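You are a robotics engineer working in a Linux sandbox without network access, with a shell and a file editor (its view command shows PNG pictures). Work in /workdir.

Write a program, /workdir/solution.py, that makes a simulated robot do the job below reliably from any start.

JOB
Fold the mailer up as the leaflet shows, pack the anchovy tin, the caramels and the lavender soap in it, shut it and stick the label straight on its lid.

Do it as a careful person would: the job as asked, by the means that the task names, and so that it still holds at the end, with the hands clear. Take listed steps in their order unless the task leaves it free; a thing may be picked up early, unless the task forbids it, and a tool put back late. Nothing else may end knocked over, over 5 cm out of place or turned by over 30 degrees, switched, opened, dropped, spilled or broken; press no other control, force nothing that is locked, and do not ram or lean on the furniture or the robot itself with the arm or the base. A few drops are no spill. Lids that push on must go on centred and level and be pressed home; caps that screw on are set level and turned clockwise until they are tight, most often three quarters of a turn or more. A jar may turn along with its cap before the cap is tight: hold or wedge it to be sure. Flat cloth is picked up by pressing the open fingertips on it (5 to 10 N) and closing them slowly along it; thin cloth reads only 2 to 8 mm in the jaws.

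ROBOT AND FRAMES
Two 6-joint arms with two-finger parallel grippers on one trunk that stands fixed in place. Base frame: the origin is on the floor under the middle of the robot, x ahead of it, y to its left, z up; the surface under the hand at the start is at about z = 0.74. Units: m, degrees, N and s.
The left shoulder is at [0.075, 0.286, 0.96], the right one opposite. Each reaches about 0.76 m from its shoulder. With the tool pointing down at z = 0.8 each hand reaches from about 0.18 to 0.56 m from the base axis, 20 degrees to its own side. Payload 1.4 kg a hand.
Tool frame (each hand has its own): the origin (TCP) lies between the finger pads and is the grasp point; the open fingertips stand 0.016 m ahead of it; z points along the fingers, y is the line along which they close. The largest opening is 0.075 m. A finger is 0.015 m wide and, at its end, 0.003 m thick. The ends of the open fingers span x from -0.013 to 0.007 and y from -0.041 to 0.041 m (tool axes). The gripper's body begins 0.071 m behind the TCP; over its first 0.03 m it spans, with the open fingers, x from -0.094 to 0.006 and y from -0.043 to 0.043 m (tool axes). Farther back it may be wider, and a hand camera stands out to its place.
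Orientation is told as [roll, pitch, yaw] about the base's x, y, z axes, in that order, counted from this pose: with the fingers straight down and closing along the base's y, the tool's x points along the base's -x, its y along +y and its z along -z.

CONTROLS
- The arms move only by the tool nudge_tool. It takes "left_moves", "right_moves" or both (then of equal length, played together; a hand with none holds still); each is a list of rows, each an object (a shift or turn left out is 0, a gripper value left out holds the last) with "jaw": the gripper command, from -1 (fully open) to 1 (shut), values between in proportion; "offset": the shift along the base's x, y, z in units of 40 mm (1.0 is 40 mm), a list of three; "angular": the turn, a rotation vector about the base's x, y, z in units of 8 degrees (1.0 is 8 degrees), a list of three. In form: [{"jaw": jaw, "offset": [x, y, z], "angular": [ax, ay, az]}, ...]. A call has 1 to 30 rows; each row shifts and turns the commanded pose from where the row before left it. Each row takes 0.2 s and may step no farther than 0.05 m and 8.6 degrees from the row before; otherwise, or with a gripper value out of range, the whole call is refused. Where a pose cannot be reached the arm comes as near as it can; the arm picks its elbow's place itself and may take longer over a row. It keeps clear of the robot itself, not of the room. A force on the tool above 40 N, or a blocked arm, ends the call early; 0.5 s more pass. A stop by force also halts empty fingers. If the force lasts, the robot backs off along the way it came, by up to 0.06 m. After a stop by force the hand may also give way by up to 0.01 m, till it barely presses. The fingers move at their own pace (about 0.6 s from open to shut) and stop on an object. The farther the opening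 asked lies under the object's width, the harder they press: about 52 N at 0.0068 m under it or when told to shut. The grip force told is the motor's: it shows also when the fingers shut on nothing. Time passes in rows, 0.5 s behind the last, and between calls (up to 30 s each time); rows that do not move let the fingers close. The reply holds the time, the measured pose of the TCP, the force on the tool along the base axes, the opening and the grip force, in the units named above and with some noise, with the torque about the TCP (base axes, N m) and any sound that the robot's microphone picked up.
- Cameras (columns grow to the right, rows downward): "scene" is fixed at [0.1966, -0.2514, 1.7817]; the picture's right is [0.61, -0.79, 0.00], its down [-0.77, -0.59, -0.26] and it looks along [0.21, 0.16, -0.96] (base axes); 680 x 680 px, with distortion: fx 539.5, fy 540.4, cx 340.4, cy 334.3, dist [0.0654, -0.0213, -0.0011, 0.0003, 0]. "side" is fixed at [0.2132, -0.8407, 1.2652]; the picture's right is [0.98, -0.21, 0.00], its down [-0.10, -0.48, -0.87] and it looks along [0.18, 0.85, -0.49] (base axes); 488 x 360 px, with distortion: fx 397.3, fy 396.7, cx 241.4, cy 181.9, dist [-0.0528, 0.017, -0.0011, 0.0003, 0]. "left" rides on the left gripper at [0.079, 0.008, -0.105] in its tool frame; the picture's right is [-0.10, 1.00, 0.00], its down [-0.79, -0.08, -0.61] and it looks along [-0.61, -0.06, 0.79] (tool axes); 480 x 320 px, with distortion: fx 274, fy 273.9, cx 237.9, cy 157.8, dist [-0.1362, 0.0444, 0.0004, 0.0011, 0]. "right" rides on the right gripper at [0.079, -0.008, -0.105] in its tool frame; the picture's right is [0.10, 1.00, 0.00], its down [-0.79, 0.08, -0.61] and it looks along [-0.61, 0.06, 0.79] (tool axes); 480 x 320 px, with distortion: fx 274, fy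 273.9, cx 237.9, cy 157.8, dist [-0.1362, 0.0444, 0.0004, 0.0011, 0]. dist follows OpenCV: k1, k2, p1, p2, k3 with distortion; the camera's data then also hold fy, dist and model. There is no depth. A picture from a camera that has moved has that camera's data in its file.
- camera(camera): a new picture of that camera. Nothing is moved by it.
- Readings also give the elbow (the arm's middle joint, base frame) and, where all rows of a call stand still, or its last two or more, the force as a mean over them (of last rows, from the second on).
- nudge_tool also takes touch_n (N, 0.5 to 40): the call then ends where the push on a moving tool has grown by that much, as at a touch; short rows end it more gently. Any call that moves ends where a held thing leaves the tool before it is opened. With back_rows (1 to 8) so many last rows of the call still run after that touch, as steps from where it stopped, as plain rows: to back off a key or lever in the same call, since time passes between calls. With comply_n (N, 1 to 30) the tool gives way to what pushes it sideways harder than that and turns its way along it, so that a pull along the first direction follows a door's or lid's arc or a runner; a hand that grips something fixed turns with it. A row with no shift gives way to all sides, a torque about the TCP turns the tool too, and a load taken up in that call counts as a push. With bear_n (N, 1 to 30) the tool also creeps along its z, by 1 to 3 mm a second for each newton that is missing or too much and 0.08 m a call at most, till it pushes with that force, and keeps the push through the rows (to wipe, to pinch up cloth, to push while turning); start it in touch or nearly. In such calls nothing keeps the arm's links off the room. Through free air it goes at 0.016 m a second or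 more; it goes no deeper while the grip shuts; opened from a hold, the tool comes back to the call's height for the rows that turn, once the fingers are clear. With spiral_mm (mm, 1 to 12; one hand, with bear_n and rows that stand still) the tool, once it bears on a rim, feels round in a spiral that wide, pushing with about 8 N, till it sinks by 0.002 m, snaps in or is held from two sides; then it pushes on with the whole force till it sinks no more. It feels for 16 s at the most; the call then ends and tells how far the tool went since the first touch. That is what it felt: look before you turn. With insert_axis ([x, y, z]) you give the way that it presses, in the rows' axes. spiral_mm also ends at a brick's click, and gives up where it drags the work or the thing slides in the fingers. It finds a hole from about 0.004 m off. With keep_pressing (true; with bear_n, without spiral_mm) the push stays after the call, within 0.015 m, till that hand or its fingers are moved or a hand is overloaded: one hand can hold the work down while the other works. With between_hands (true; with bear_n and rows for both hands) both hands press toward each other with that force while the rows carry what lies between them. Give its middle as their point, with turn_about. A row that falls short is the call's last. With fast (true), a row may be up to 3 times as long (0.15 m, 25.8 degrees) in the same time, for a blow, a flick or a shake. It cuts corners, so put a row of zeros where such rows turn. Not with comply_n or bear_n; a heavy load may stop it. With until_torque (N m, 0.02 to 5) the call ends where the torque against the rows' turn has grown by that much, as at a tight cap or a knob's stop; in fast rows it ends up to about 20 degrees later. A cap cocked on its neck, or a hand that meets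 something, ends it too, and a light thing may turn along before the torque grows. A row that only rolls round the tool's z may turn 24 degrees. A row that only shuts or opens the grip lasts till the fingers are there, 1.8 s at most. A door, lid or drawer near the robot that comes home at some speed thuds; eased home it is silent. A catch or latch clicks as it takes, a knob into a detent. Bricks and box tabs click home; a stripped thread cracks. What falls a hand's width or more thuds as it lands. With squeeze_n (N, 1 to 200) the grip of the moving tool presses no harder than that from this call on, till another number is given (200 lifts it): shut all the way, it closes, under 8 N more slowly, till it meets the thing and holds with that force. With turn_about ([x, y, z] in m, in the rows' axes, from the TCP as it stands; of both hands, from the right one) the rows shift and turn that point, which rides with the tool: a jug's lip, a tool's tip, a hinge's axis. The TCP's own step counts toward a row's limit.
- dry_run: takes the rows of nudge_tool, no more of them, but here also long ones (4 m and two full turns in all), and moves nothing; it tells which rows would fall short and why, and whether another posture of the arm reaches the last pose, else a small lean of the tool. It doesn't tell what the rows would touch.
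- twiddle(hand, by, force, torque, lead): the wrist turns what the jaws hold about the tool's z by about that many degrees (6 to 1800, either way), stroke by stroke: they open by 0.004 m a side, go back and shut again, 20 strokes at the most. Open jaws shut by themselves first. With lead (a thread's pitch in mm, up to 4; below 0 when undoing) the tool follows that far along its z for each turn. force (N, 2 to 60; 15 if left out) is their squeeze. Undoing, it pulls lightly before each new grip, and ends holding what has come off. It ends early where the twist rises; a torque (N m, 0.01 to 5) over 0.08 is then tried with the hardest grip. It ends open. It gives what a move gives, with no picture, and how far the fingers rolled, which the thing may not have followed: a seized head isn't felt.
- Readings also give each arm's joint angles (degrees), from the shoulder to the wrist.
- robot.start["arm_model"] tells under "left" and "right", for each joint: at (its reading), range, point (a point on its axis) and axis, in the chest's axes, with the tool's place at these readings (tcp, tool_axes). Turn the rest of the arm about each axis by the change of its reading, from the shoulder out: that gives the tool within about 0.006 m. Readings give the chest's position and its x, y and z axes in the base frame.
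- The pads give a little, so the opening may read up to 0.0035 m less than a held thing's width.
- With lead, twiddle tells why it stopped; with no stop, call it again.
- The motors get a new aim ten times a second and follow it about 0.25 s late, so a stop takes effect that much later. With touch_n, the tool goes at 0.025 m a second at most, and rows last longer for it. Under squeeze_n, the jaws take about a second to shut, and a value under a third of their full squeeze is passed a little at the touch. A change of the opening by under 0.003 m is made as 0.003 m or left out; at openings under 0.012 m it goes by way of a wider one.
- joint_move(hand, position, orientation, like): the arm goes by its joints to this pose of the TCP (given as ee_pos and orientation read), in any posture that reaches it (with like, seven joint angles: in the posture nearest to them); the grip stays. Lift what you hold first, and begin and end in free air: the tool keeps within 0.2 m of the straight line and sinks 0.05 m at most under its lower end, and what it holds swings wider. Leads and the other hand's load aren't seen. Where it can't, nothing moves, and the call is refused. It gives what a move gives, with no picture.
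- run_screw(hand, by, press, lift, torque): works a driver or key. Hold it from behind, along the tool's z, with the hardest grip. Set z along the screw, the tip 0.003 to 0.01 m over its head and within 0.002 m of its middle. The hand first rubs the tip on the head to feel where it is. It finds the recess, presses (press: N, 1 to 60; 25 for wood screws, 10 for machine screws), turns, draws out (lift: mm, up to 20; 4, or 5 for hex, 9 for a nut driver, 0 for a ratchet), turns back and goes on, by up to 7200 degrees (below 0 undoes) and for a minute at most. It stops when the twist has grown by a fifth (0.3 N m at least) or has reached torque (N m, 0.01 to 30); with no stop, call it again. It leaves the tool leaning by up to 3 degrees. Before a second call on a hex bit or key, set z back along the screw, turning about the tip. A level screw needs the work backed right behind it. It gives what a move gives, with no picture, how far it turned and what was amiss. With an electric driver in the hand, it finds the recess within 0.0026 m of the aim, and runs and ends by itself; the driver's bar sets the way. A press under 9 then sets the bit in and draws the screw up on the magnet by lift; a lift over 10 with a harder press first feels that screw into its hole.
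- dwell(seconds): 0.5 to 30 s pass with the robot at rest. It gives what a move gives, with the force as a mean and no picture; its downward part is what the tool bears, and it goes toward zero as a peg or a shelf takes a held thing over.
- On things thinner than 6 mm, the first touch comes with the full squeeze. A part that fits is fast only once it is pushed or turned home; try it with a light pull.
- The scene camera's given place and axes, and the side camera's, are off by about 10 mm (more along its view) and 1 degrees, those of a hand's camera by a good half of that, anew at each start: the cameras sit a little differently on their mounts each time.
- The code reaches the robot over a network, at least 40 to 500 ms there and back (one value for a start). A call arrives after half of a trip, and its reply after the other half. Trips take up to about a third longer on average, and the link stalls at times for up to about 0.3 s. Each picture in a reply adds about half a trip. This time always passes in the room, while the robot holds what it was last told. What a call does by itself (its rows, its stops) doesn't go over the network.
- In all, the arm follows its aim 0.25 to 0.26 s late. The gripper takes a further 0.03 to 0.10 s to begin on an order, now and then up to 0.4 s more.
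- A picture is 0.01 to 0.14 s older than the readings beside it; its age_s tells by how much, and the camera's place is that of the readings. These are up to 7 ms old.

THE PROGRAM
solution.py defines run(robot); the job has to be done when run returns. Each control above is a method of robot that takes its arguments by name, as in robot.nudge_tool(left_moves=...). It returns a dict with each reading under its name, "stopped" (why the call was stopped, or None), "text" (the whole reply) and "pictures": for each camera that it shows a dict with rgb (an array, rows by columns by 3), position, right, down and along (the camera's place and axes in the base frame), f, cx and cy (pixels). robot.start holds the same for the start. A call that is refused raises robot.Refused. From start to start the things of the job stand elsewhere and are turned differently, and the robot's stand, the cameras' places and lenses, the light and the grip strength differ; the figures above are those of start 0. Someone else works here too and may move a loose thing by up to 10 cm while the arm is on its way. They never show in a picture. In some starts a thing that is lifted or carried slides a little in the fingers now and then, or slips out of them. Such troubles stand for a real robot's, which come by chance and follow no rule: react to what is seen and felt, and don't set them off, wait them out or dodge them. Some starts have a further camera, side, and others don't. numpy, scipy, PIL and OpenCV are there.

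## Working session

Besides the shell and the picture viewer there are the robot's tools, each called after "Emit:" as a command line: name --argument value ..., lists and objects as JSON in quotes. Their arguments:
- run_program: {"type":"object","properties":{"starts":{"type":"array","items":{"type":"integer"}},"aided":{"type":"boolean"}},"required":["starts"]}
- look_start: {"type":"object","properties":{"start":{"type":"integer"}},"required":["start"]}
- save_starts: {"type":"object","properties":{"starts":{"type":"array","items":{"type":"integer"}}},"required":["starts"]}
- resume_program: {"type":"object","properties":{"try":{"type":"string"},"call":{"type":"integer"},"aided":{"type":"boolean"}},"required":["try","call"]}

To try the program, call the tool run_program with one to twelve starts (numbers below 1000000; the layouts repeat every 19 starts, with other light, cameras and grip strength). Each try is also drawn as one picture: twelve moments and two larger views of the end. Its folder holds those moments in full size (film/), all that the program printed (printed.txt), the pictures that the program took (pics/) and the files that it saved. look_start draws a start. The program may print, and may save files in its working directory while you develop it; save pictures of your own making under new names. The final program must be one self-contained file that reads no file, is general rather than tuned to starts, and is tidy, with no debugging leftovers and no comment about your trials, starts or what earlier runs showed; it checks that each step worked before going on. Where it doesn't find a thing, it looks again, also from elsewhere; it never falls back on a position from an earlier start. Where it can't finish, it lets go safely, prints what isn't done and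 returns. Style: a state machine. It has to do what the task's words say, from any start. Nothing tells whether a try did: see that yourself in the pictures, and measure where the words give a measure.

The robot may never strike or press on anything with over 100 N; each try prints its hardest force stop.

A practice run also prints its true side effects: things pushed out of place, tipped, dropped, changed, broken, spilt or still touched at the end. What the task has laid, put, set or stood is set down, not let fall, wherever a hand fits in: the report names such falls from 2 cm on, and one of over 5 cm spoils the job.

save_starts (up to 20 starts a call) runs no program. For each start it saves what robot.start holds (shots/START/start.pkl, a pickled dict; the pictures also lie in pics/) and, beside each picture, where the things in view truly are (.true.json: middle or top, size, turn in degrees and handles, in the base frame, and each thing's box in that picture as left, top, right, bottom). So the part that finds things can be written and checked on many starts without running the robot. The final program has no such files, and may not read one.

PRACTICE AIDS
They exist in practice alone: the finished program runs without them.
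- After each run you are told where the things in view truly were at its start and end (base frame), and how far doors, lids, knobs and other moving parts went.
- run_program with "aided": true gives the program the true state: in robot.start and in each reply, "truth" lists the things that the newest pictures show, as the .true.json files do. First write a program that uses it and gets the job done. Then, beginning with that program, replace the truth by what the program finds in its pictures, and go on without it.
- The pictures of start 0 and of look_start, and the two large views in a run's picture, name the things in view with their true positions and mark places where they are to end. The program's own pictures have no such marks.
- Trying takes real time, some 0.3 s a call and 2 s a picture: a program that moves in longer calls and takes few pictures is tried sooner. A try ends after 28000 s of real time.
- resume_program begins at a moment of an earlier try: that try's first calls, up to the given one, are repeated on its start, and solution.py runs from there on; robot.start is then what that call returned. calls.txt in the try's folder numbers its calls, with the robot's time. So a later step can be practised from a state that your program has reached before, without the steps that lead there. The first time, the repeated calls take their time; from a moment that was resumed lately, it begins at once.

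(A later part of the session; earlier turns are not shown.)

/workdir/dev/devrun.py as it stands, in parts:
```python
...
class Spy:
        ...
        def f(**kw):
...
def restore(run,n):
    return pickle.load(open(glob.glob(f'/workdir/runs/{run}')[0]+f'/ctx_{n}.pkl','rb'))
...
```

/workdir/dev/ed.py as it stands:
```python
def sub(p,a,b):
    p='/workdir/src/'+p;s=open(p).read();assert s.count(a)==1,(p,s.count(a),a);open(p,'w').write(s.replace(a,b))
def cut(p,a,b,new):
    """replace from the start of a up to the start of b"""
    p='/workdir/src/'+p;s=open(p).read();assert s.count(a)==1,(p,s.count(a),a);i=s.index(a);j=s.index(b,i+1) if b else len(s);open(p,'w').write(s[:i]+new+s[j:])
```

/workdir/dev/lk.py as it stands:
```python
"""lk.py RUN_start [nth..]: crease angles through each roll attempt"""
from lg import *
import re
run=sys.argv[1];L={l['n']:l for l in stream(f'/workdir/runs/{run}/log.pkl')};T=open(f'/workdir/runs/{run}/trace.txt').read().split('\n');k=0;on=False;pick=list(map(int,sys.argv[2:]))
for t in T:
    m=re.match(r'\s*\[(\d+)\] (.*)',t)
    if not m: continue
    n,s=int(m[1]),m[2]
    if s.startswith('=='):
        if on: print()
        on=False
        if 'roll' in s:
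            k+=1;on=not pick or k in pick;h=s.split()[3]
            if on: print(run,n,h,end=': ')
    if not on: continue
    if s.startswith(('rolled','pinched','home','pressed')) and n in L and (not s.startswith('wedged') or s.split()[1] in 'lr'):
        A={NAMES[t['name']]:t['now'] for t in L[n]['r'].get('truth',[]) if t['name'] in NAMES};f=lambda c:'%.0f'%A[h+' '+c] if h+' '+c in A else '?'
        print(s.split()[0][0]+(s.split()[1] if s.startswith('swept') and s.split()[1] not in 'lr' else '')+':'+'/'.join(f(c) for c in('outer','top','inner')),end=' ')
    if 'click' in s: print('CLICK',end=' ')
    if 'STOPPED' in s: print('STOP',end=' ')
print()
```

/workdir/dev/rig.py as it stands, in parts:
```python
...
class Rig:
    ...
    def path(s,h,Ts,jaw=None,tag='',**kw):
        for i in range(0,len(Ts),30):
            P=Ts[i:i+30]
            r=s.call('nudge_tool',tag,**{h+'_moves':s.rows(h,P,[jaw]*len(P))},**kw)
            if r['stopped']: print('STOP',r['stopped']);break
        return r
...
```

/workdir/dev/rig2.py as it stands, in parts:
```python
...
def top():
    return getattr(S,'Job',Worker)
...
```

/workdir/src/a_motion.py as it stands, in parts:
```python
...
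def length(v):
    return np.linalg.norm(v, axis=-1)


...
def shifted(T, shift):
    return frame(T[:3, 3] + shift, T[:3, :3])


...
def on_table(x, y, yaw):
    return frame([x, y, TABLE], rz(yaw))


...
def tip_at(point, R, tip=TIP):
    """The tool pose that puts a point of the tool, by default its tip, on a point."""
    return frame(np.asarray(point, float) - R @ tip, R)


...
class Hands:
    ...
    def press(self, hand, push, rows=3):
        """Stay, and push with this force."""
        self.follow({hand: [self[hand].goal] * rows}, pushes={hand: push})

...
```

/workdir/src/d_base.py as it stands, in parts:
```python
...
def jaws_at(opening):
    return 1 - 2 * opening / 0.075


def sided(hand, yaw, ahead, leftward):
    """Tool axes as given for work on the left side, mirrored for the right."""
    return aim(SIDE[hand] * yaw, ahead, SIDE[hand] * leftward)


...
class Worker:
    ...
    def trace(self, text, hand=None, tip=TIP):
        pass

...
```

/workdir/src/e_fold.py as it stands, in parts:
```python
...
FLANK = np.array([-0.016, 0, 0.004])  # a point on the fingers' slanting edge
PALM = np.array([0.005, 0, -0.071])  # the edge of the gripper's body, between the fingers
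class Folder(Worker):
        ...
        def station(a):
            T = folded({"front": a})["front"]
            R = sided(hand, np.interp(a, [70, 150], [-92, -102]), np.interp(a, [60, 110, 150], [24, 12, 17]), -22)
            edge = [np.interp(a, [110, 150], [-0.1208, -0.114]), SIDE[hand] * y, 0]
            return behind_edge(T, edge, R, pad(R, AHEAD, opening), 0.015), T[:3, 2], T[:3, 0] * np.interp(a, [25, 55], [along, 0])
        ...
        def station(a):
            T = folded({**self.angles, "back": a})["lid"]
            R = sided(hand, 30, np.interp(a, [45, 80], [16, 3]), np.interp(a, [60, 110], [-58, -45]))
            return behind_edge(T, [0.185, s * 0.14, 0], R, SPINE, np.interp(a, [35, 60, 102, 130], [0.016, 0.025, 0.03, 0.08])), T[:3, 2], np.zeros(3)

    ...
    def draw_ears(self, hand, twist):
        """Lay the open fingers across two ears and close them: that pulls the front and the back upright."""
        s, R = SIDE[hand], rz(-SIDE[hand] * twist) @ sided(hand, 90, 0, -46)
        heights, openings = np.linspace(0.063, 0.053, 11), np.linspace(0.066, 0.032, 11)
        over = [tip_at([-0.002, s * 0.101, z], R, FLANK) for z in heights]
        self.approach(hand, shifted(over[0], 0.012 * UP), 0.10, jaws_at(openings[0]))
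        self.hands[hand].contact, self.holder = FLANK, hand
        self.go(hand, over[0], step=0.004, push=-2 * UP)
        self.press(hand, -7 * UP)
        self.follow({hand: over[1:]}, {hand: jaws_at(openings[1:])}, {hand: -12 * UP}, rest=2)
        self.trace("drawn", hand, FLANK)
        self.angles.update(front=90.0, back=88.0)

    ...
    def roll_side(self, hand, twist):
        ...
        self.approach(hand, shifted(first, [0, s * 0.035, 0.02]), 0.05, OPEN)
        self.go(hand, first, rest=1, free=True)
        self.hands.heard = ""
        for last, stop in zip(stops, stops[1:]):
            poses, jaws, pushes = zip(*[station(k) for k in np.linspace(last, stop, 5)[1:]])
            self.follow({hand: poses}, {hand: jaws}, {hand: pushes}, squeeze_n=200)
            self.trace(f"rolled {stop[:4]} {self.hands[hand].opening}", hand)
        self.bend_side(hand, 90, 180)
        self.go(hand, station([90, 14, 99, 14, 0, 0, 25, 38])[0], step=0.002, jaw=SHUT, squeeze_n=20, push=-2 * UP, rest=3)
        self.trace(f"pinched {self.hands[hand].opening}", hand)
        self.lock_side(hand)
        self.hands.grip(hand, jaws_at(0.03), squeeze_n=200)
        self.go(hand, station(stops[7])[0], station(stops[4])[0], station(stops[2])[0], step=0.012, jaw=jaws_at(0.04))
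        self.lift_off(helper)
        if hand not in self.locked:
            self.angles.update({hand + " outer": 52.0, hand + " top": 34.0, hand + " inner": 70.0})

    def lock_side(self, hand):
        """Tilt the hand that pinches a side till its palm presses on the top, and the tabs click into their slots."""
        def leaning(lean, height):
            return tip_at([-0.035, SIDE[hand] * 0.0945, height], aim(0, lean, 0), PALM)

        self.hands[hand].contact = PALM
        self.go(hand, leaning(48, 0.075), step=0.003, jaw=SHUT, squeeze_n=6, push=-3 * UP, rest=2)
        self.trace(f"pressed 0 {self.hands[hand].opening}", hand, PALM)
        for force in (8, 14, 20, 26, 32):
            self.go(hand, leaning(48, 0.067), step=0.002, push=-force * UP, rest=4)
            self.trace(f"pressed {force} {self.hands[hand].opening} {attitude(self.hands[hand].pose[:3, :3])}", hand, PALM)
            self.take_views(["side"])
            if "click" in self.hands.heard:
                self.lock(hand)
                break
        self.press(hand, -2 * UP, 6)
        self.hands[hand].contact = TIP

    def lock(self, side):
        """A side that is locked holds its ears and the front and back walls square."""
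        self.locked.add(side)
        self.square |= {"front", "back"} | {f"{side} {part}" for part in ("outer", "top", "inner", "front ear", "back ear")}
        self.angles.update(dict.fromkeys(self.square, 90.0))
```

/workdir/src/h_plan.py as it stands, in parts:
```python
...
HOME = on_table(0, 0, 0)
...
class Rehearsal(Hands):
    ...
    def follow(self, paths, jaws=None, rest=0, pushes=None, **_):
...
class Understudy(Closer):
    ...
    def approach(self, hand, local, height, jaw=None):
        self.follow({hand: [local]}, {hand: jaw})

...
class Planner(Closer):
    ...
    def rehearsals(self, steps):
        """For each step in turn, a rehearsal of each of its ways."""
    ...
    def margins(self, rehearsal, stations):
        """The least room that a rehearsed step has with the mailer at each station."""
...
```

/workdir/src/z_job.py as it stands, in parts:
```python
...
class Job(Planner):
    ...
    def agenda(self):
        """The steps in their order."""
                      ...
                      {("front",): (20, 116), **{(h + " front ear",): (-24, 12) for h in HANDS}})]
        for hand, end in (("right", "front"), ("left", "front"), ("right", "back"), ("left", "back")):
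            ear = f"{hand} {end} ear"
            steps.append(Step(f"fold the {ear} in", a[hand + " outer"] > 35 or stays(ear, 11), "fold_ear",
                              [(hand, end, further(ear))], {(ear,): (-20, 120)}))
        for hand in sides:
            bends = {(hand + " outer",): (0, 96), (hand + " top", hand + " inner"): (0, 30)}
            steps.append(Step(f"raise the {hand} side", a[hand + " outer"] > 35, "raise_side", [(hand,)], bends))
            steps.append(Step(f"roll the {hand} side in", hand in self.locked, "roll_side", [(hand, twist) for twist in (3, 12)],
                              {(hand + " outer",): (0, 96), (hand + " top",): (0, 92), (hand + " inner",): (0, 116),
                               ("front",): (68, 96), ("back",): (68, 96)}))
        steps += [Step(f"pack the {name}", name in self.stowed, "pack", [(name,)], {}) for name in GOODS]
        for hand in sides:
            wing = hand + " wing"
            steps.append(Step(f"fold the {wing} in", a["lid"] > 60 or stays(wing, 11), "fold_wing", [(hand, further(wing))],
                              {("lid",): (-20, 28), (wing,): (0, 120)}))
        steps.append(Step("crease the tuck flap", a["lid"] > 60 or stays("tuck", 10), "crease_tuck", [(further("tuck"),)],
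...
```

```bash
cd /workdir; python - <<'EOF'
import sys; sys.path.insert(0,'dev')
from ed import *
cut('e_fold.py','''        heights, openings = np.linspace(0.063''','''        self.trace("drawn", hand, FLANK)''','''        stops = np.linspace((0.003, 0.064, 0.074), (0.0, 0.058, 0.044), 11)
        over, jaws = [tip_at([x, s * 0.101, z], R, FLANK) for x, z, _ in stops], jaws_at(stops[:, 2])
        self.approach(hand, shifted(over[0], 0.012 * UP), 0.10, jaws[0])
        self.hands[hand].contact, self.holder = FLANK, hand
        self.go(hand, over[0], step=0.004, push=-2 * UP)
        self.press(hand, -12 * UP)
        self.follow({hand: over[1:]}, {hand: jaws[1:]}, {hand: -18 * UP}, rest=2)
''')
cut('e_fold.py','''        self.go(hand, leaning(48, 0.075)''','''        self.press(hand, -2 * UP, 6)''','''        self.go(hand, leaning(48, 0.076), step=0.003, jaw=SHUT, squeeze_n=6, push=-3 * UP, rest=2)
        self.trace(f"pressed 0 {self.hands[hand].opening}", hand, PALM)
        for force in (8, 14, 19, 24, 28):
            self.go(hand, leaning(48, 0.071), step=0.002, push=-force * UP, rest=4)
            self.trace(f"pressed {force} {self.hands[hand].opening} {self.hands[hand].force}", hand, PALM)
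            if "click" in self.hands.heard and force > 15 or length(self.hands[hand].force) > 32:
                break
        if "click" in self.hands.heard:
            self.lock(hand)
''')
EOF
sed -n '/def draw_ears/,/def on_side/p;/def lock_side/,/def lock(/p' src/e_fold.py; cat dev/ed.py
```

```text
    def draw_ears(self, hand, twist):
        """Lay the open fingers across two ears and close them: that pulls the front and the back upright."""
        s, R = SIDE[hand], rz(-SIDE[hand] * twist) @ sided(hand, 90, 0, -46)
        stops = np.linspace((0.003, 0.064, 0.074), (0.0, 0.058, 0.044), 11)
        over, jaws = [tip_at([x, s * 0.101, z], R, FLANK) for x, z, _ in stops], jaws_at(stops[:, 2])
        self.approach(hand, shifted(over[0], 0.012 * UP), 0.10, jaws[0])
        self.hands[hand].contact, self.holder = FLANK, hand
        self.go(hand, over[0], step=0.004, push=-2 * UP)
        self.press(hand, -12 * UP)
        self.follow({hand: over[1:]}, {hand: jaws[1:]}, {hand: -18 * UP}, rest=2)
        self.trace("drawn", hand, FLANK)
        self.angles.update(front=90.0, back=88.0)

    @staticmethod
    def on_side(hand, x, twist):
    def lock_side(self, hand):
        """Tilt the hand that pinches a side till its palm presses on the top, and the tabs click into their slots."""
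        def leaning(lean, height):
            return tip_at([-0.035, SIDE[hand] * 0.0945, height], aim(0, lean, 0), PALM)

        self.hands[hand].contact = PALM
        self.go(hand, leaning(48, 0.076), step=0.003, jaw=SHUT, squeeze_n=6, push=-3 * UP, rest=2)
        self.trace(f"pressed 0 {self.hands[hand].opening}", hand, PALM)
        for force in (8, 14, 19, 24, 28):
            self.go(hand, leaning(48, 0.071), step=0.002, push=-force * UP, rest=4)
            self.trace(f"pressed {force} {self.hands[hand].opening} {self.hands[hand].force}", hand, PALM)
            if "click" in self.hands.heard and force > 15 or length(self.hands[hand].force) > 32:
                break
        if "click" in self.hands.heard:
            self.lock(hand)
        self.press(hand, -2 * UP, 6)
        self.hands[hand].contact = TIP

    def lock(self, side):
def sub(p,a,b):
    p='/workdir/src/'+p;s=open(p).read();assert s.count(a)==1,(p,s.count(a),a);open(p,'w').write(s.replace(a,b))
def cut(p,a,b,new):
    """replace from the start of a up to the start of b"""
    p='/workdir/src/'+p;s=open(p).read();assert s.count(a)==1,(p,s.count(a),a);i=s.index(a);j=s.index(b,i+1) if b else len(s);open(p,'w').write(s[:i]+new+s[j:])
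```

Emit:
resume_program --try "077_start5" --call 549 --aided true

```text
start 5: the program ran to its end; ended at 896 s after 0 calls; force stops 0; side effects: none; picture: runs/080_start5/film.png
truly, at the start (base frame, m): mailer middle [0.387, -0.059, 0.741], turned -102.0 degrees; anchovy tin middle [0.393, 0.273, 0.749], turned -74.0 degrees; mailer inside top [0.391, -0.06, 0.743], turned -102.0 degrees; caramels middle [0.613, 0.199, 0.749], turned 107.0 degrees; lavender soap middle [0.326, -0.37, 0.749], turned 77.0 degrees; label middle [0.448, -0.416, 0.815], turned -95.0 degrees; mailer left front ear middle [0.326, 0.078, 0.741], turned to -0.0 degrees (shut 90.0, open 0.0); mailer front wall middle [0.299, -0.04, 0.741], turned to 0.0 degrees (shut 90.0, open 0.0); mailer left outer wall middle [0.415, 0.068, 0.741], turned to -0.0 degrees (shut 90.0, open 0.0); mailer right front ear middle [0.274, -0.159, 0.741], turned to -0.0 degrees (shut 90.0, open 0.0); mailer left wall top middle [0.422, 0.102, 0.741], turned to 0.0 degrees (shut 90.0, open 0.0); mailer right outer wall middle [0.359, -0.186, 0.741], turned to -0.0 degrees (shut 90.0, open 0.0); mailer right wall top middle [0.352, -0.22, 0.741], turned to 0.0 degrees (shut 90.0, open 0.0); mailer left inner wall middle [0.429, 0.135, 0.741], turned to 0.0 degrees (shut 90.0, open 0.0); mailer right inner wall middle [0.345, -0.254, 0.741], turned to 0.0 degrees (shut 90.0, open 0.0); mailer right back ear middle [0.448, -0.197, 0.741], turned to 0.0 degrees (shut 90.0, open 0.0)
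truly, at the end (base frame, m): mailer middle [0.391, -0.007, 0.741], turned -90.0 degrees; anchovy tin middle [0.344, 0.448, 0.749], turned -74.0 degrees; mailer inside top [0.395, -0.007, 0.743], turned -90.0 degrees; caramels middle [0.613, 0.199, 0.749], turned 107.0 degrees; lavender soap middle [0.326, -0.37, 0.749], turned 77.0 degrees; label middle [0.448, -0.416, 0.815], turned -95.0 degrees; mailer right inner wall middle [0.39, -0.172, 0.813], turned to 27.8 degrees (shut 90.0, open 0.0); mailer right wall top middle [0.391, -0.157, 0.783], turned to 1.3 degrees (shut 90.0, open 0.0); mailer left inner wall middle [0.391, 0.192, 0.742], turned to 0.2 degrees (shut 90.0, open 0.0); mailer left wall top middle [0.391, 0.158, 0.742], turned to 0.4 degrees (shut 90.0, open 0.0); mailer left front ear middle [0.354, 0.091, 0.775], turned to 83.8 degrees (shut 90.0, open 0.0); mailer right front ear middle [0.353, -0.105, 0.775], turned to 83.3 degrees (shut 90.0, open 0.0); mailer right outer wall middle [0.391, -0.13, 0.761], turned to 38.2 degrees (shut 90.0, open 0.0); mailer left lid wing middle [0.479, 0.103, 0.859], turned to 4.8 degrees (shut 90.0, open 0.0); mailer left outer wall middle [0.391, 0.123, 0.742], turned to 0.0 degrees (shut 90.0, open 0.0); mailer right lid wing middle [0.481, -0.117, 0.859], turned to 0.0 degrees (shut 90.0, open 0.0)
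truly, parts that move: mailer left front ear turns from 90 (shut) to 0 (open) degrees: -0 at the start, -0 to 83.8 on the way, 83.8 at the end; mailer front wall turns from 90 (shut) to 0 (open) degrees: 0 at the start, 0 to 0 on the way, 0 at the end; mailer left outer wall turns from 90 (shut) to 0 (open) degrees: -0 at the start, -0 to -0 on the way, 0 at the end; mailer right front ear turns from 90 (shut) to 0 (open) degrees: -0 at the start, -0 to 83.3 on the way, 83.3 at the end; mailer left wall top turns from 90 (shut) to 0 (open) degrees: 0 at the start, 0 to 0.4 on the way, 0.4 at the end; mailer right outer wall turns from 90 (shut) to 0 (open) degrees: -0 at the start, -0 to 38.2 on the way, 38.2 at the end; mailer right wall top turns from 90 (shut) to 0 (open) degrees: 0 at the start, 0 to 1.3 on the way, 1.3 at the end; mailer left inner wall turns from 90 (shut) to 0 (open) degrees: 0 at the start, 0 to 0.2 on the way, 0.2 at the end
```

```bash
cd /workdir; cat runs/080_start5/trace.txt | tail -20; cat src/h_plan.py
```

```text
    return getattr(self, state)()
           ~~~~~~~~~~~~~~~~~~~~^^
  File "/workdir/src/z_job.py", line 93, in arranging
    self.way = self.arrange([step for step in self.agenda() if not step.done], enough)
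               ~~~~~~~~~~~~^^^^^^^^^^^^^^^^^^^^^^^^^^^^^^^^^^^^^^^^^^^^^^^^^^^^^^^^^^^
  File "/workdir/src/h_plan.py", line 216, in arrange
    ways, station, covered = next(self.rehearsals(steps)), self.box, steps
                             ~~~~^^^^^^^^^^^^^^^^^^^^^^^^
  File "/workdir/src/h_plan.py", line 95, in rehearsals
    getattr(worker, step.moves)(*way)
    ~~~~~~~~~~~~~~~~~~~~~~~~~~~^^^^^^
  File "/workdir/src/e_fold.py", line 368, in roll_side
    self.lock_side(hand)
    ~~~~~~~~~~~~~~^^^^^^
  File "/workdir/src/e_fold.py", line 385, in lock_side
    self.trace(f"pressed {force} {self.hands[hand].opening} {self.hands[hand].force}", hand, PALM)
                                                             ^^^^^^^^^^^^^^^^^^^^^^
AttributeError: 'Puppet' object has no attribute 'force'
END arranging 549 0s 13:11 BW=75? FW=81? LBE=84? LFE=84 LLW=5 RBE=83? RFE=83 RIW=28 ROW=38 | 391 -7 741 y0 t0
cpu 1s mem 88MB


# ---------------------------------------------------------------- making room

COARSE = BALLS[(RADII >= 0.025) | (BALLS[:, 0] == 3) & (BALLS[:, 3] > 0.005) | (BALLS[:, 3] == -0.086) & (abs(BALLS[:, 2]) > 0.02)
               | (BALLS[:, 1] == -0.1)]
PIVOT = np.array([0.04, 0.0, 0.0])  # the middle of the blank
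HOME = on_table(0, 0, 0)
AMPLE, LEAST = 0.022, 0.006


def thinned(points, step=0.012):
    return np.unique(np.round(points / step), axis=0) * step


def apart(poses, pose):
    """How far poses on the table are from one; a turn counts by how far it takes a point 0.15 m out."""
    return np.hypot(length(poses[..., :3, 3] - pose[:3, 3]), 0.15 * length(poses[..., :3, 0] - pose[:3, 0]))


class Puppet:
    """An arm in a rehearsal: it is always where it is told to be."""

    goal, contact, opening = HOME, TIP, 0.0
    pose = property(lambda self: self.goal)
    tip = property(lambda self: place(self.goal, TIP))


class Rehearsal(Hands):
    """Stands in for the hands, and notes where they and the card would go."""

    def __init__(self, worker):
        self.worker, self.arms = worker, {h: Puppet() for h in HANDS}
        self.stops, self.pairs, self.card = {}, [], np.zeros((0, 3))

    def call(self, *_, **__):
        pass

    settle = call

    def grip(self, hand, jaw, **_):
        self[hand].opening = 0.075 * (1 - np.mean(jaw)) / 2

    def follow(self, paths, jaws=None, rest=0, pushes=None, **_):
        for hand, path in paths.items():
            arm, jaw, push = self[hand], (jaws or {}).get(hand), (pushes or {}).get(hand)
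            if jaw is not None:
                self.grip(hand, jaw)
            stops = zip(path, np.broadcast_to(0.0 if push is None else push, (len(path), 3)))
            for arm.goal, push in list(stops)[::-5][::-1]:
                self.stops.setdefault(hand, []).append((arm.goal, place(arm.goal, arm.contact), push, arm.opening))
        if len(self.stops) == 2:
            self.pairs.append([len(self.stops[h]) - 1 for h in HANDS])
        self.card, self.heard = thinned(np.vstack([self.card, place(HOME, self.worker.outline())])), "click"


class Understudy(Closer):
    """Goes through a step without moving or looking, with the mailer at the origin."""

    box = HOME

    def __init__(self, worker):
        self.hands, self.sight = Rehearsal(self), SimpleNamespace(root=worker.sight.root)
        self.angles, self.square, self.locked = dict(worker.angles), set(worker.square), set(worker.locked)
        self.folds, self.loads = {}, {}

    def check(self, *_):
        pass

    expect = take_views = check

    def approach(self, hand, local, height, jaw=None):
        self.follow({hand: [local]}, {hand: jaw})

    reach = approach

    def pack(self, name):
        for height in (0.0, 0.1):
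            self.approach(GOODS[name]["hand"], self.bed(name) @ shifted(GRASP, height * UP), height, jaws_at(0.05))

    def stick_label(self, tilt, lean):
        self.lay_label(lean)
        self.dab_label()


class Planner(Closer):
    """Finds a place at which the arms have room for the next steps, and slides the mailer there."""

    def rehearsals(self, steps):
        """For each step in turn, a rehearsal of each of its ways."""
        worker = self
        for step in steps:
            doubles = [Understudy(worker) for _ in step.ways]
            for worker, way in zip(doubles, step.ways):
                getattr(worker, step.moves)(*way)
            yield [double.hands for double in doubles]

    def card_room(self, points):
        """How far the card keeps from the robot and from the things that are to stay where they are."""
        return np.min([off_robot(self.hands["right"], points)] + [slab.distance(points) for slab in self.solids(*GOODS)], 0).min(-1)

    def margins(self, rehearsal, stations):
        """The least room that a rehearsed step has with the mailer at each station."""
        if len(stations) > 150:
            return np.concatenate([self.margins(rehearsal, part) for part in np.array_split(stations, len(stations) // 100 + 1)])
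        shifts, radii, ordered = stations @ inverse(HOME), COARSE[:, 4], {}
        rooms = [self.card_room(place(shifts, rehearsal.card))]
        rooms += [stations[:, :3, 3] @ normal - offset - 0.03 for normal, offset in self.edges]
        for hand, stops in rehearsal.stops.items():
            arm, (poses, points, pushes, openings) = self.hands[hand], map(np.array, zip(*stops))
            q, points, pushes = arm.posture(shifts[:, None] @ poses), place(shifts, points), pushes @ np.swapaxes(shifts[:, :3, :3], 1, 2)
            _, origins, axes = arm.chain(q)
            led = q - arm.errors[:6] + (np.cross(axes, points[..., None, :] - origins) * pushes[..., None, :]).sum(-1) / STIFFNESS
            balls, ordered[hand] = balls_at(arm, q, openings, COARSE), balls_at(arm, led, openings, COARSE)
            rooms += [np.minimum(arm.slack(q) + 0.004, (arm.room(led) + 4) * 0.003).min(1),
                      (off_robot(arm, ordered[hand]) - radii).min((1, 2)) + 0.004]
            rooms += [(slab.distance(balls) - radii).min((1, 2)) for slab in self.solids(*GOODS)]
            rooms += [np.where(pushes[..., 2] < -0.9, points @ normal - offset + 0.01, 1).min(1) for normal, offset in self.edges]
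        if rehearsal.pairs:
            near, (left, right) = COARSE[:, 0] < 2, (ordered[h][:, list(stops)] for h, stops in zip(HANDS, zip(*rehearsal.pairs)))
            rooms += [between(one[:, :, near], radii[near], other, radii).min(1) + 0.002 for one, other in ((left, right), (right, left))]
        return np.min(rooms, 0)

    def best_station(self, steps):
        """Where to do the next steps, and which of them: a lack of room is weighed against sliding the mailer once more."""
        places = [(x, y, yaw) for x in np.arange(0.3, 0.49, 0.02) for y in np.arange(-0.09, 0.25, 0.03) for yaw in range(-24, 41, 8)]
        stations = np.array([self.box] + [on_table(*p) for p in places])
        rooms = np.array([np.max([self.margins(way, stations) for way in ways], 0) for ways in self.rehearsals(steps)])
        lacks = (np.maximum(AMPLE - rooms, 0) / 0.014) ** 2 + 0.5 * apart(stations, on_table(0.38, 0, 0))
        ahead, stays = np.zeros(len(stations)), 0
        for lack in lacks[::-1]:
            stays = 1 + stays * (ahead <= ahead.min() + 1)
            ahead = lack + np.minimum(ahead, ahead.min() + 1)
        far = apart(stations, self.box)
        best = (ahead + 2 * far + (far > 1e-4)).argmin()
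        self.trace(f"station for {stays[best]} steps, worth {rooms[:stays[best], best].min() * 1e3:.0f}")
        return stations[best], steps[:stays[best]]

    def way_to(self, station):
        """Poses of the mailer, close together, that lead to a station: by way of a place where it has room to turn."""
        first, last = (np.r_[place(T, PIVOT)[:2], heading(T)] for T in (self.box, station))
        outline, ways = thinned(self.outline()), []
        for swing in {wrap(last[2] - first[2]), (last[2] - first[2]) % 360, (last[2] - first[2]) % -360}:
            end = np.r_[last[:2], first[2] + swing]
            ways += [[first, end]] + [[first, np.r_[spot, first[2]], np.r_[spot, end[2]], end]
                                      for spot in [first[:2], last[:2], *plane(0.3, 0.5, -0.08, 0.21, 0, 0.04).reshape(-1, 3)[:, :2]]]

        def poses(way):
            stops = [stop for a, b in zip(way, way[1:])
                     for stop in np.linspace(a, b, int(np.ceil(length((b - a) * [1, 1, 0.0035]) / 0.02)) + 1)[1:]]
            return np.array([on_table(*stop) @ frame(-PIVOT) for stop in [first] + stops])

        def worth(path):
            room = np.min([self.card_room(place(path, outline))] + [place(path, PIVOT) @ n - offset - 0.06 for n, offset in self.edges], 0)
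            return np.minimum(room - min(room[0] - 0.002, room[-1] - 0.002, AMPLE), 0).sum() - 0.0005 * len(path)

        return max(map(poses, ways), key=worth)

    def handhold(self, hand, to):
        """The local pose in which a hand presses on the mailer to slide it to a pose, and the point of the tool that presses."""
        spot = frame([-0.005, SIDE[hand] * (0.14 if self.angles[hand + " outer"] < 15 else 0.035), CARD])
        if max(self.angles["front"], self.angles["back"]) < 25:
            middle, swing = place(self.box, [0.03, 0, CARD]), wrap(heading(to) - heading(self.box))
            nearer = [0.38, 0.0, middle[2]] - (middle + place(to, [0.03, 0, CARD])) / 2
            spot = inverse(self.box) @ frame(middle + nearer * min(1, 0.045 / length(nearer)), rz(-swing / 2)) @ frame(SIDE[hand] * 0.08 * LEFT)
        poses, point = [spot @ tip_at([0, 0, 0], sided(hand, yaw, ahead, leftward))
                        for leftward in (-25, -38, -15) for ahead in (10, 25, -5) for yaw in (0, 30, -30, -60, 60, -90)], TIP
        if hand in self.locked:
            poses, point = [self.on_side(hand, -0.005, twist) for twist in (14, 28, 0, 42, -14)], FLANK
        among, beyond = self.router(hand, SHUT), Router(self.hands, hand, self.solids(*GOODS), 0.0)
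        beyond.other = place(to @ inverse(self.box), beyond.other)
        rooms = np.minimum(among.room(self.box @ frame(0.012 * UP) @ poses), beyond.room(to @ poses))
        return poses[np.minimum(rooms, 0.015 if point is TIP else 0.008).argmax()], point

    def slide(self, path):
        """Press on the mailer with both hands and take it along some poses."""
        holds, start = {}, self.box
        for hand in sorted(HANDS, key=lambda h: -SIDE[h] * self.hands[h].tip[1]):
            pose, self.hands[hand].contact = holds[hand] = self.handhold(hand, path[-1])
            self.travel(hand, start @ shifted(pose, 0.015 * UP), 0.05 + pose[2, 3], SHUT)
        self.look(cameras=["scene", *HANDS])
        if apart(start, self.box) > 0.012:
            raise Moved("the mailer has moved")
        self.follow({h: line(shifted(pose, 0.015 * UP), pose, 0.005) for h, (pose, _) in holds.items()}, pushes=dict.fromkeys(HANDS, -4 * UP), rest=2)
        self.take_along(HANDS, np.array([moved(A, gap(B, A) * k) for A, B in zip([self.box, *path], path) for k in (0.33, 0.67, 1)]) @ inverse(self.box))
        self.sight.suppose("mailer", path[-1])
        self.expect(self.look(0.012), "the mailer can't be seen")

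    def low_points(self, rehearsal, station):
        """Where the card and the hands come near the table in a rehearsed step."""
        shift, points = station @ inverse(HOME), [place(station @ inverse(HOME), rehearsal.card)]
        for hand, stops in rehearsal.stops.items():
            poses, _, _, openings = map(np.array, zip(*stops))
            balls = balls_at(self.hands[hand], self.hands[hand].posture(shift @ poses), openings)
            points += [(balls + RADII[:, None] * way).reshape(-1, 3) for way in np.vstack([np.eye(3), -np.eye(3)])]
        points = np.vstack(points)
        return thinned(points[points[:, 2] < TABLE + 0.03], 0.008)

    def clear(self, now, later):
        """Move the goods that lie at some points, to where they won't be in the way later either."""
        for name in GOODS:
            if name in self.sight.heights and not self.inside(name) and self.solid(name).distance(now).min() < 0.012:
                self.trace(f"clearing {name}")
                self.clear_away(name, np.vstack([now, later()]))
                self.park(GOODS[name]["hand"])

    def arrange(self, steps, enough):
        """Make room for the first of the steps, unless it has enough. Gives the way to do it that has the most."""
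        def busy():
            return np.vstack([self.low_points(max(ways, key=lambda way: min(AMPLE, self.margins(way, station[None])[0])), station)
                              for ways in self.rehearsals(covered) if ways[0].pairs])

        def rooms():
            return np.minimum([self.margins(way, self.box[None])[0] for way in ways], AMPLE)

        ways, station, covered = next(self.rehearsals(steps)), self.box, steps
        self.trace(f"rooms {rooms() * 1e3}")
        if rooms().max() < enough:
            station, covered = self.best_station(steps)
        if apart(station, self.box) > 0.001:
            path = self.way_to(station)
            self.trace(f"to {station[:2, 3] * 1e3} {heading(station):.0f} in {len(path)}")
            self.clear(place(path, thinned(self.outline())).reshape(-1, 3), busy)
            for stroke in np.array_split(path[1:], (len(path) + 4) // 6):
                self.slide(stroke)
            for _ in range(2):
                if rooms().max() < LEAST + 0.004 or apart(station, self.box) > 0.012:
                    self.slide([station])
            for hand in HANDS:
                self.park(hand)
            self.trace(f"rooms {rooms() * 1e3}")
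        best = rooms().argmax()
        if ways[best].pairs:
            self.clear(self.low_points(ways[best], self.box), busy)
        return steps[0].ways[best]
```

```bash
cd /workdir; python - <<'EOF'
import sys; sys.path.insert(0,'dev')
from ed import *
sub('h_plan.py','goal, contact, opening = HOME, TIP, 0.0','goal, contact, opening, force = HOME, TIP, 0.0, np.zeros(3)')
EOF
cat > dev/smoke.py <<'EOF'
"""Rehearse every step from an early snapshot: catches slips of the pen"""
import sys;sys.path.insert(0,'/workdir/dev')
from rig2 import *
n=min(int(f.split('_')[-1][:-4]) for f in glob.glob('/workdir/runs/077_start5/ctx_*.pkl'))
w,tr=restore('077_start5',n);w.__class__=top()
for k,v in top()(w.hands).__dict__.items(): w.__dict__.setdefault(k,v)
steps=w.agenda()
for s,ways in zip(steps,w.rehearsals(steps)): print(s.name,[round(w.margins(x,on_table(.385,0,0)[None])[0]*1e3) for x in ways],end='; ')
print()
EOF
python dev/smoke.py
```

```text
Traceback (most recent call last):
  File "/workdir/dev/smoke.py", line 6, in <module>
    for k,v in top()(w.hands).__dict__.items(): w.__dict__.setdefault(k,v)
               ~~~~~^^^^^^^^^
  File "/workdir/src/z_job.py", line 17, in __init__
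    super().__init__(hands)
    ~~~~~~~~~~~~~~~~^^^^^^^
  File "/workdir/src/f_pack.py", line 18, in __init__
    super().__init__(hands)
    ~~~~~~~~~~~~~~~~^^^^^^^
  File "/workdir/src/e_fold.py", line 24, in __init__
    super().__init__(hands)
    ~~~~~~~~~~~~~~~~^^^^^^^
  File "/workdir/src/d_base.py", line 36, in __init__
    self.hands, self.sight = hands, Sight(hands)
                                    ~~~~~^^^^^^^
  File "/workdir/src/c_sight.py", line 163, in __init__
    self.cameras = [c for c in CAMERAS if c in hands.robot.start["pictures"]]
                                               ^^^^^^^^^^^^^^^^^
AttributeError: 'NoneType' object has no attribute 'start'
```

Emit:
resume_program --try "077_start5" --call 549 --aided true

```text
start 5: the program ran to its end; ended at 966 s after 43 calls; force stops 0; side effects: none; picture: runs/081_start5/film.png
truly, at the start (base frame, m): mailer middle [0.387, -0.059, 0.741], turned -102.0 degrees; anchovy tin middle [0.393, 0.273, 0.749], turned -74.0 degrees; mailer inside top [0.391, -0.06, 0.743], turned -102.0 degrees; caramels middle [0.613, 0.199, 0.749], turned 107.0 degrees; lavender soap middle [0.326, -0.37, 0.749], turned 77.0 degrees; label middle [0.448, -0.416, 0.815], turned -95.0 degrees; mailer left front ear middle [0.326, 0.078, 0.741], turned to -0.0 degrees (shut 90.0, open 0.0); mailer front wall middle [0.299, -0.04, 0.741], turned to 0.0 degrees (shut 90.0, open 0.0); mailer left outer wall middle [0.415, 0.068, 0.741], turned to -0.0 degrees (shut 90.0, open 0.0); mailer right front ear middle [0.274, -0.159, 0.741], turned to -0.0 degrees (shut 90.0, open 0.0); mailer left wall top middle [0.422, 0.102, 0.741], turned to 0.0 degrees (shut 90.0, open 0.0); mailer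 right outer wall middle [0.359, -0.186, 0.741], turned to -0.0 degrees (shut 90.0, open 0.0); mailer right wall top middle [0.352, -0.22, 0.741], turned to 0.0 degrees (shut 90.0, open 0.0); mailer left inner wall middle [0.429, 0.135, 0.741], turned to 0.0 degrees (shut 90.0, open 0.0); mailer right inner wall middle [0.345, -0.254, 0.741], turned to 0.0 degrees (shut 90.0, open 0.0); mailer right back ear middle [0.448, -0.197, 0.741], turned to 0.0 degrees (shut 90.0, open 0.0)
truly, at the end (base frame, m): mailer middle [0.387, -0.005, 0.741], turned -89.0 degrees; anchovy tin middle [0.344, 0.448, 0.749], turned -74.0 degrees; mailer inside top [0.391, -0.005, 0.743], turned -89.0 degrees; caramels middle [0.613, 0.199, 0.749], turned 107.0 degrees; lavender soap middle [0.326, -0.37, 0.749], turned 77.0 degrees; label middle [0.448, -0.416, 0.815], turned -95.0 degrees; mailer right wall top middle [0.39, -0.142, 0.794], turned to 38.2 degrees (shut 90.0, open 0.0); mailer left inner wall middle [0.383, 0.194, 0.743], turned to 0.1 degrees (shut 90.0, open 0.0); mailer right inner wall middle [0.389, -0.113, 0.808], turned to 70.0 degrees (shut 90.0, open 0.0); mailer left lid wing middle [0.453, 0.107, 0.862], turned to 4.7 degrees (shut 90.0, open 0.0); mailer left wall top middle [0.384, 0.16, 0.742], turned to 0.3 degrees (shut 90.0, open 0.0); mailer right lid wing middle [0.459, -0.114, 0.862], turned to 0.1 degrees (shut 90.0, open 0.0); mailer left front ear middle [0.35, 0.093, 0.773], turned to 81.5 degrees (shut 90.0, open 0.0); mailer right front ear middle [0.354, -0.103, 0.773], turned to 84.3 degrees (shut 90.0, open 0.0); mailer right outer wall middle [0.39, -0.123, 0.766], turned to 51.5 degrees (shut 90.0, open 0.0); mailer left outer wall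 middle [0.384, 0.125, 0.742], turned to 0.5 degrees (shut 90.0, open 0.0)
truly, parts that move: mailer left front ear turns from 90 (shut) to 0 (open) degrees: -0 at the start, -0 to 87.4 on the way, 81.5 at the end; mailer front wall turns from 90 (shut) to 0 (open) degrees: 0 at the start, 0 to 92.3 on the way, 86.7 at the end; mailer left outer wall turns from 90 (shut) to 0 (open) degrees: -0 at the start, -0 to 1.5 on the way, 0.5 at the end; mailer right front ear turns from 90 (shut) to 0 (open) degrees: -0 at the start, -0 to 90.8 on the way, 84.3 at the end; mailer left wall top turns from 90 (shut) to 0 (open) degrees: 0 at the start, 0 to 0.4 on the way, 0.3 at the end; mailer right outer wall turns from 90 (shut) to 0 (open) degrees: -0 at the start, -0 to 90.5 on the way, 51.5 at the end; mailer right wall top turns from 90 (shut) to 0 (open) degrees: 0 at the start, 0 to 70.2 on the way, 38.2 at the end; mailer left inner wall turns from 90 (shut) to 0 (open) degrees: 0 at the start, 0 to 0.2 on the way, 0.1 at the end
```

```bash
cd /workdir; sed -i 's/^for k,v in top()(w.hands)/w.hands.robot=types.SimpleNamespace(start={"pictures":{}},n=0)\nfor k,v in top()(w.hands)/' dev/smoke.py; python dev/smoke.py; python dev/lk.py 081_start5; grep -E "drawn|pressed|pinched|SEE mailer" runs/081_start5/trace.txt | cut -c1-200; cat dev/lg.py; python dev/lg.py 081_start5 553 585 right FW,BW,RT,RI,F,B 2>&1 | cut -c1-160
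```

```text
crease the front and back walls [8, 8]; raise the back wall [51, 33]; stand the back wall up [56, 42]; stand the front wall up [36, 28]; fold the right front ear in [48]; fold the left front ear in [42]; fold the right back ear in [33]; fold the left back ear in [38]; raise the right side [40]; roll the right side in [41, 41]; raise the left side [74]; roll the left side in [40, 46]; pack the anchovy tin [72]; pack the caramels [68]; pack the lavender soap [75]; fold the right wing in [44]; fold the left wing in [54]; crease the tuck flap [41]; shut the lid [15]; stick the label on [41]; 
081_start5 549 right: r:52/1/28 r:72/2/28 r:90/6/35 r:90/15/50 r:90/34/54 STOP r:89/41/89 r:90/51/99 r:90/51/108 r:90/47/112 r:90/45/111 p:90/56/123 p:90/60/120 p:90/65/115 p:90/68/112 
  [554] SEE mailer  384 -1 y0.9 err -7 6 0.9 F=82(81) B=76(75) LFE=86(84) LBE=86(84) LW=4(5) RFE=84 RBE=84 RO=37 RT=15 RI=16(28) 0.3s
  [557] drawn l [ -6.5 101.7  53.7] miss [ 6.5 -0.7  4.3] felt [  1.2  -0.9 -18.7]
  [561] SEE mailer  384 -1 y0.9 err -8 6 0.9 F=93(92) B=86(85) RT=13(1) RI=15(28) 0.2s
  [574] pinched 0.0086 r [ 16.9 -94.    8.7] miss [ 8.1 -0.5  5.3] felt [ 0.8 -0.5 -0.1]
  [575] pressed 0 0.0084 r [-46.1 -95.3  77.9] miss [11.1  0.8 -1.9] felt [ 6.4  0.4 -0.7]
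  [576] pressed 8 0.0086 [-4.5 -2.2 28.9] r [-46.6 -95.5  77.1] miss [11.6  1.  -6.1] felt [  9.1   1.6 -11.4]
  [577] pressed 14 0.0086 [-3.3 -0.9 32.6] r [-47.8 -96.8  73.5] miss [12.8  2.3 -2.5] felt [  8.    1.3 -16. ]
  [592] SEE mailer  380 2 y2.3 err -7 7 1.3 F=87(87) L=-3 LFE=86(82) RO=51(52) RT=28(38) RI=73(70) 0.3s
  [592] SEE mailer  380 2 y2.3 err -7 7 1.3 LFE=86(82) RT=35(38) RI=75(70) 0.3s
import pickle,sys,glob,numpy as np
sys.path.insert(0,'/workdir/dev')
from rig2 import *
def LOG(run): return stream(glob.glob(f'/workdir/runs/{run}*')[0]+'/log.pkl')
def tr(l,names): 
    T={NAMES[t['name']]:t['now'] for t in l['r'].get('truth',[]) if t['name'] in NAMES}
    return ' '.join(f"{AB[c]}={T[c]:.0f}" for c in T if AB[c] in names)
if __name__=='__main__':
    L=LOG(sys.argv[1]);a,b=map(int,sys.argv[2:4]);h=sys.argv[4];names=sys.argv[5].split(',')
    for l in L:
        r=l['r']
        if a<=l['n']<=b and l['name']!='camera':
            m=[t for t in r.get('truth',[]) if t['name']=='mailer']
            print(l['n'],l['name'][:5],np.array(r[h+'_ee_pos'])*1e3,'op %.1f g%.0f'%(r[h+'_opening']*1e3,r[h+'_grip_force']),'F',np.array(r[h+'_ft_force']).round(),tr(l,names),m and (np.array(m[0]['centre'])*1e3).round(),[x[:90] for x in r['text'].split('\n') if x.startswith(('heard','stopped')) or 'short' in x] or '')
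555 nudge [ 315.2 -264.   916. ] op 30.4 g0 F [ 0.  1. -2.] F=81 B=75 RI=28 [391.  -7. 742.] 
556 nudge [ 315.4 -264.   916.2] op 30.4 g0 F [ 1.  0. -3.] F=81 B=78 RI=28 [391.  -7. 742.] 
557 nudge [ 315.6 -264.2  916.6] op 30.4 g0 F [ 1.  1. -3.] F=92 B=85 RI=28 [392.  -7. 741.] 
558 joint [ 315.7 -264.2  916.7] op 30.4 g0 F [ 1.  1. -3.] F=92 B=85 RI=28 [392.  -7. 741.] 
559 nudge [ 378.6 -241.1  810.3] op 74.8 g0 F [1. 0. 3.] RI=28 RT=1 F=92 B=85 [392.  -7. 741.] 
562 nudge [ 380.3 -206.4  790.8] op 74.8 g0 F [ 0. -2.  2.] RI=28 RT=1 F=92 [392.  -7. 741.] 
563 nudge [ 381.1 -183.7  802.8] op 54.8 g0 F [ 6. -3. -2.] RI=28 RT=1 [392.  -7. 741.] 
564 nudge [ 381.4 -156.5  810.9] op 54.8 g0 F [ 5. -1. -3.] RT=2 RI=28 [392.  -7. 741.] 
565 nudge [ 380.1 -126.9  809.4] op 54.8 g0 F [ 0. -4.  5.] RT=6 RI=35 [392.  -7. 741.] 
566 nudge [ 379.7 -118.8  807.2] op 42.8 g0 F [ 2. -5.  4.] RT=15 RI=50 [392.  -7. 741.] 
567 nudge [ 379.6 -109.8  806.5] op 25.6 g2 F [ 0. -6.  7.] RT=34 RI=54 [392.  -7. 741.] 
568 nudge [ 379.5 -108.5  805.3] op 18.4 g6 F [-0. -1.  2.] RT=41 RI=89 [392.  -6. 741.] ['stopped in row 4 (right hand): the held thing left the tool; the comm
569 nudge [ 379.2 -108.4  805. ] op 18.4 g6 F [-3. -4.  4.] RT=41 RI=89 [392.  -6. 741.] 
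570 nudge [ 380.7 -104.9  800.4] op 18.0 g5 F [-6. -8. 11.] RT=51 RI=99 [392.  -6. 741.] 
571 nudge [ 386.6 -100.8  784. ] op 21.2 g2 F [-5. -6.  5.] RI=108 RT=51 [392.  -6. 741.] 
572 nudge [393.7 -96.2 769.5] op 27.6 g1 F [-5. -3.  4.] RI=112 RT=47 [392.  -6. 741.] 
573 nudge [401.3 -94.4 757.5] op 33.8 g0 F [-3. -2.  5.] RI=111 RT=45 [392.  -6. 741.] 
574 nudge [ 403.8 -106.5  757. ] op 8.6 g31 F [ 2.  4. -2.] RI=123 RT=56 [393.  -6. 741.] 
575 nudge [ 400.8 -105.1  762.9] op 8.4 g30 F [ 3.  2. 17.] RI=120 RT=60 [392.  -6. 748.] 
576 nudge [ 400.5 -105.7  762. ] op 8.6 g31 F [-4. -2. 29.] RI=115 RT=65 [392.  -6. 748.] 
577 nudge [ 399.1 -107.3  758.4] op 8.6 g31 F [-3. -1. 33.] RI=112 RT=68 [392.  -6. 748.] 
578 nudge [ 402.  -104.7  762.6] op 8.6 g32 F [-4. -2. 20.] RI=110 RT=70 [393.  -6. 748.] 
579 nudge [ 412.6 -100.9  763.8] op 29.6 g1 F [-3.  1. 10.] RI=98 RT=67 B=87 [388.  -5. 741.] 
580 nudge [ 385.4 -159.8  810.8] op 39.8 g0 F [-1.  2. -4.] RT=48 RI=82 [387.  -5. 742.] 
581 nudge [ 384.1 -159.6  810.7] op 39.8 g0 F [-1.  2. -3.] RT=38 RI=70 [387.  -5. 741.] 
582 nudge [ 384.2 -159.7  810.9] op 39.8 g0 F [-2.  1. -5.] RT=38 RI=70 [387.  -5. 741.] 
583 nudge [ 384.4 -159.7  811. ] op 39.8 g0 F [ 0.  2. -5.] RT=38 RI=70 [387.  -5. 741.] 
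584 joint [ 384.5 -159.8  811.1] op 39.8 g0 F [-1.  2. -4.] RT=38 RI=70 [387.  -5. 741.] 
585 nudge [ 385.4 -160.   811.8] op 39.8 g0 F [ 0.  2. -4.] RT=38 RI=70 F=87 B=85 [387.  -5. 741.] 
```

```bash
cd /workdir; python - <<'EOF'
import sys; sys.path.insert(0,'dev')
from ed import *
cut('e_fold.py','''        s, R = SIDE[hand], rz(-SIDE[hand] * twist) @ sided(hand, 90, 0, -46)''','''        self.approach(hand, shifted(over[0], 0.012 * UP)''','''        s, R = SIDE[hand], rz(-SIDE[hand] * twist) @ sided(hand, 90, 0, -46)
        stops = np.vstack([np.linspace((0.006, 0.064, 0.074, 0), (0.004, 0.06, 0.056, 0), 7),
                           np.linspace((0.004, 0.06, 0.056, 0), (0.001, 0.058, 0.044, 5), 7)[1:]])
        over, jaws = [tip_at([x, s * 0.101, z], ry(roll) @ R, FLANK) for x, z, _, roll in stops], jaws_at(stops[:, 2])
''')
cut('e_fold.py','''        self.go(hand, station([90, 14, 99''','''        self.lock_side(hand)''','')
cut('e_fold.py','''        def leaning(lean, height):''','''        self.trace(f"pressed 0''','''        arm, over = self.hands[hand], tip_at([-0.03, SIDE[hand] * 0.094, 0.077], aim(0, 48, 0), PALM)
        self.go(hand, shifted(over, -SIDE[hand] * 0.006 * LEFT), step=0.003, jaw=jaws_at(0.024), push=-UP)
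        arm.contact = PALM
        self.go(hand, over, step=0.002, jaw=SHUT, squeeze_n=7, push=-2 * UP, rest=8)
''')
sub('e_fold.py','''            self.go(hand, leaning(48, 0.071), step=0.002, push=-force * UP, rest=4)''','''            self.go(hand, shifted(over, -0.005 * UP), step=0.002, push=-force * UP, rest=4)''')
sub('z_job.py','for twist in (3, 12)','for twist in (8, 15)')
EOF
python dev/smoke.py | cut -c1-20; python dev/lg.py 079_start5 574 584 right RT,RI,F,B 2>&1 | cut -c1-120
```

```text
crease the front and
574 nudge [404.5 -94.1 758.4] op 32.4 g1 F [-3. -1.  4.] RI=122 RT=32 B=80 [395.  -5. 741.] 
575 nudge [ 405.7 -102.4  758.3] op 17.2 g13 F [ 1.  5. -2.] RI=125 RT=46 [395.  -5. 741.] 
576 nudge [ 410.2 -102.4  764.7] op 13.6 g5 F [-1.  1. 10.] RI=122 RT=52 [395.  -5. 743.] 
577 nudge [ 413.3 -105.9  764.3] op 9.6 g5 F [-7. -4. 23.] RI=119 RT=61 [395.  -5. 741.] 
579 nudge [ 413.3 -106.9  763.7] op 9.6 g5 F [-7. -2. 28.] RI=114 RT=66 [395.  -5. 741.] 
581 nudge [ 411.3 -108.4  759.6] op 9.6 g5 F [-6. -2. 30.] RI=112 RT=68 [395.  -5. 741.] 
583 nudge [ 409.3 -110.4  758. ] op 9.6 g5 F [-9. -3. 36.] RI=110 RT=70 [395.  -5. 741.] 
```

Emit:
resume_program --try "077_start5" --call 549 --aided true

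```text
start 5: the program ran to its end; ended at 975 s after 47 calls; force stops 0; side effects: none; picture: runs/082_start5/film.png
truly, at the start (base frame, m): mailer middle [0.387, -0.059, 0.741], turned -102.0 degrees; anchovy tin middle [0.393, 0.273, 0.749], turned -74.0 degrees; mailer inside top [0.391, -0.06, 0.743], turned -102.0 degrees; caramels middle [0.613, 0.199, 0.749], turned 107.0 degrees; lavender soap middle [0.326, -0.37, 0.749], turned 77.0 degrees; label middle [0.448, -0.416, 0.815], turned -95.0 degrees; mailer left front ear middle [0.326, 0.078, 0.741], turned to -0.0 degrees (shut 90.0, open 0.0); mailer front wall middle [0.299, -0.04, 0.741], turned to 0.0 degrees (shut 90.0, open 0.0); mailer left outer wall middle [0.415, 0.068, 0.741], turned to -0.0 degrees (shut 90.0, open 0.0); mailer right front ear middle [0.274, -0.159, 0.741], turned to -0.0 degrees (shut 90.0, open 0.0); mailer left wall top middle [0.422, 0.102, 0.741], turned to 0.0 degrees (shut 90.0, open 0.0); mailer right outer wall middle [0.359, -0.186, 0.741], turned to -0.0 degrees (shut 90.0, open 0.0); mailer right wall top middle [0.352, -0.22, 0.741], turned to 0.0 degrees (shut 90.0, open 0.0); mailer left inner wall middle [0.429, 0.135, 0.741], turned to 0.0 degrees (shut 90.0, open 0.0); mailer right inner wall middle [0.345, -0.254, 0.741], turned to 0.0 degrees (shut 90.0, open 0.0); mailer right back ear middle [0.448, -0.197, 0.741], turned to 0.0 degrees (shut 90.0, open 0.0)
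truly, at the end (base frame, m): mailer middle [0.396, -0.006, 0.741], turned -89.0 degrees; anchovy tin middle [0.344, 0.448, 0.749], turned -74.0 degrees; mailer inside top [0.4, -0.006, 0.743], turned -89.0 degrees; caramels middle [0.613, 0.199, 0.749], turned 107.0 degrees; lavender soap middle [0.326, -0.37, 0.749], turned 77.0 degrees; label middle [0.448, -0.416, 0.815], turned -95.0 degrees; mailer right wall top middle [0.399, -0.144, 0.794], turned to 33.0 degrees (shut 90.0, open 0.0); mailer left inner wall middle [0.392, 0.193, 0.742], turned to 0.2 degrees (shut 90.0, open 0.0); mailer right inner wall middle [0.398, -0.115, 0.807], turned to 78.7 degrees (shut 90.0, open 0.0); mailer left lid wing middle [0.464, 0.105, 0.862], turned to 2.1 degrees (shut 90.0, open 0.0); mailer left wall top middle [0.393, 0.159, 0.742], turned to 0.4 degrees (shut 90.0, open 0.0); mailer right front ear middle [0.362, -0.105, 0.774], turned to 83.3 degrees (shut 90.0, open 0.0); mailer left front ear middle [0.358, 0.092, 0.774], turned to 82.0 degrees (shut 90.0, open 0.0); mailer right outer wall middle [0.398, -0.124, 0.766], turned to 51.7 degrees (shut 90.0, open 0.0); mailer right lid wing middle [0.469, -0.115, 0.862], turned to -1.5 degrees (shut 90.0, open 0.0); mailer left outer wall middle [0.393, 0.124, 0.742], turned to 0.1 degrees (shut 90.0, open 0.0)
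truly, parts that move: mailer left front ear turns from 90 (shut) to 0 (open) degrees: -0 at the start, -0 to 83.9 on the way, 82 at the end; mailer front wall turns from 90 (shut) to 0 (open) degrees: 0 at the start, 0 to 86.7 on the way, 84.3 at the end; mailer left outer wall turns from 90 (shut) to 0 (open) degrees: -0 at the start, -0 to 0.1 on the way, 0.1 at the end; mailer right front ear turns from 90 (shut) to 0 (open) degrees: -0 at the start, -0 to 90.1 on the way, 83.3 at the end; mailer left wall top turns from 90 (shut) to 0 (open) degrees: 0 at the start, 0 to 0.4 on the way, 0.4 at the end; mailer right outer wall turns from 90 (shut) to 0 (open) degrees: -0 at the start, -0 to 90.4 on the way, 51.7 at the end; mailer right wall top turns from 90 (shut) to 0 (open) degrees: 0 at the start, 0 to 60.1 on the way, 33 at the end; mailer left inner wall turns from 90 (shut) to 0 (open) degrees: 0 at the start, 0 to 0.2 on the way, 0.2 at the end
```

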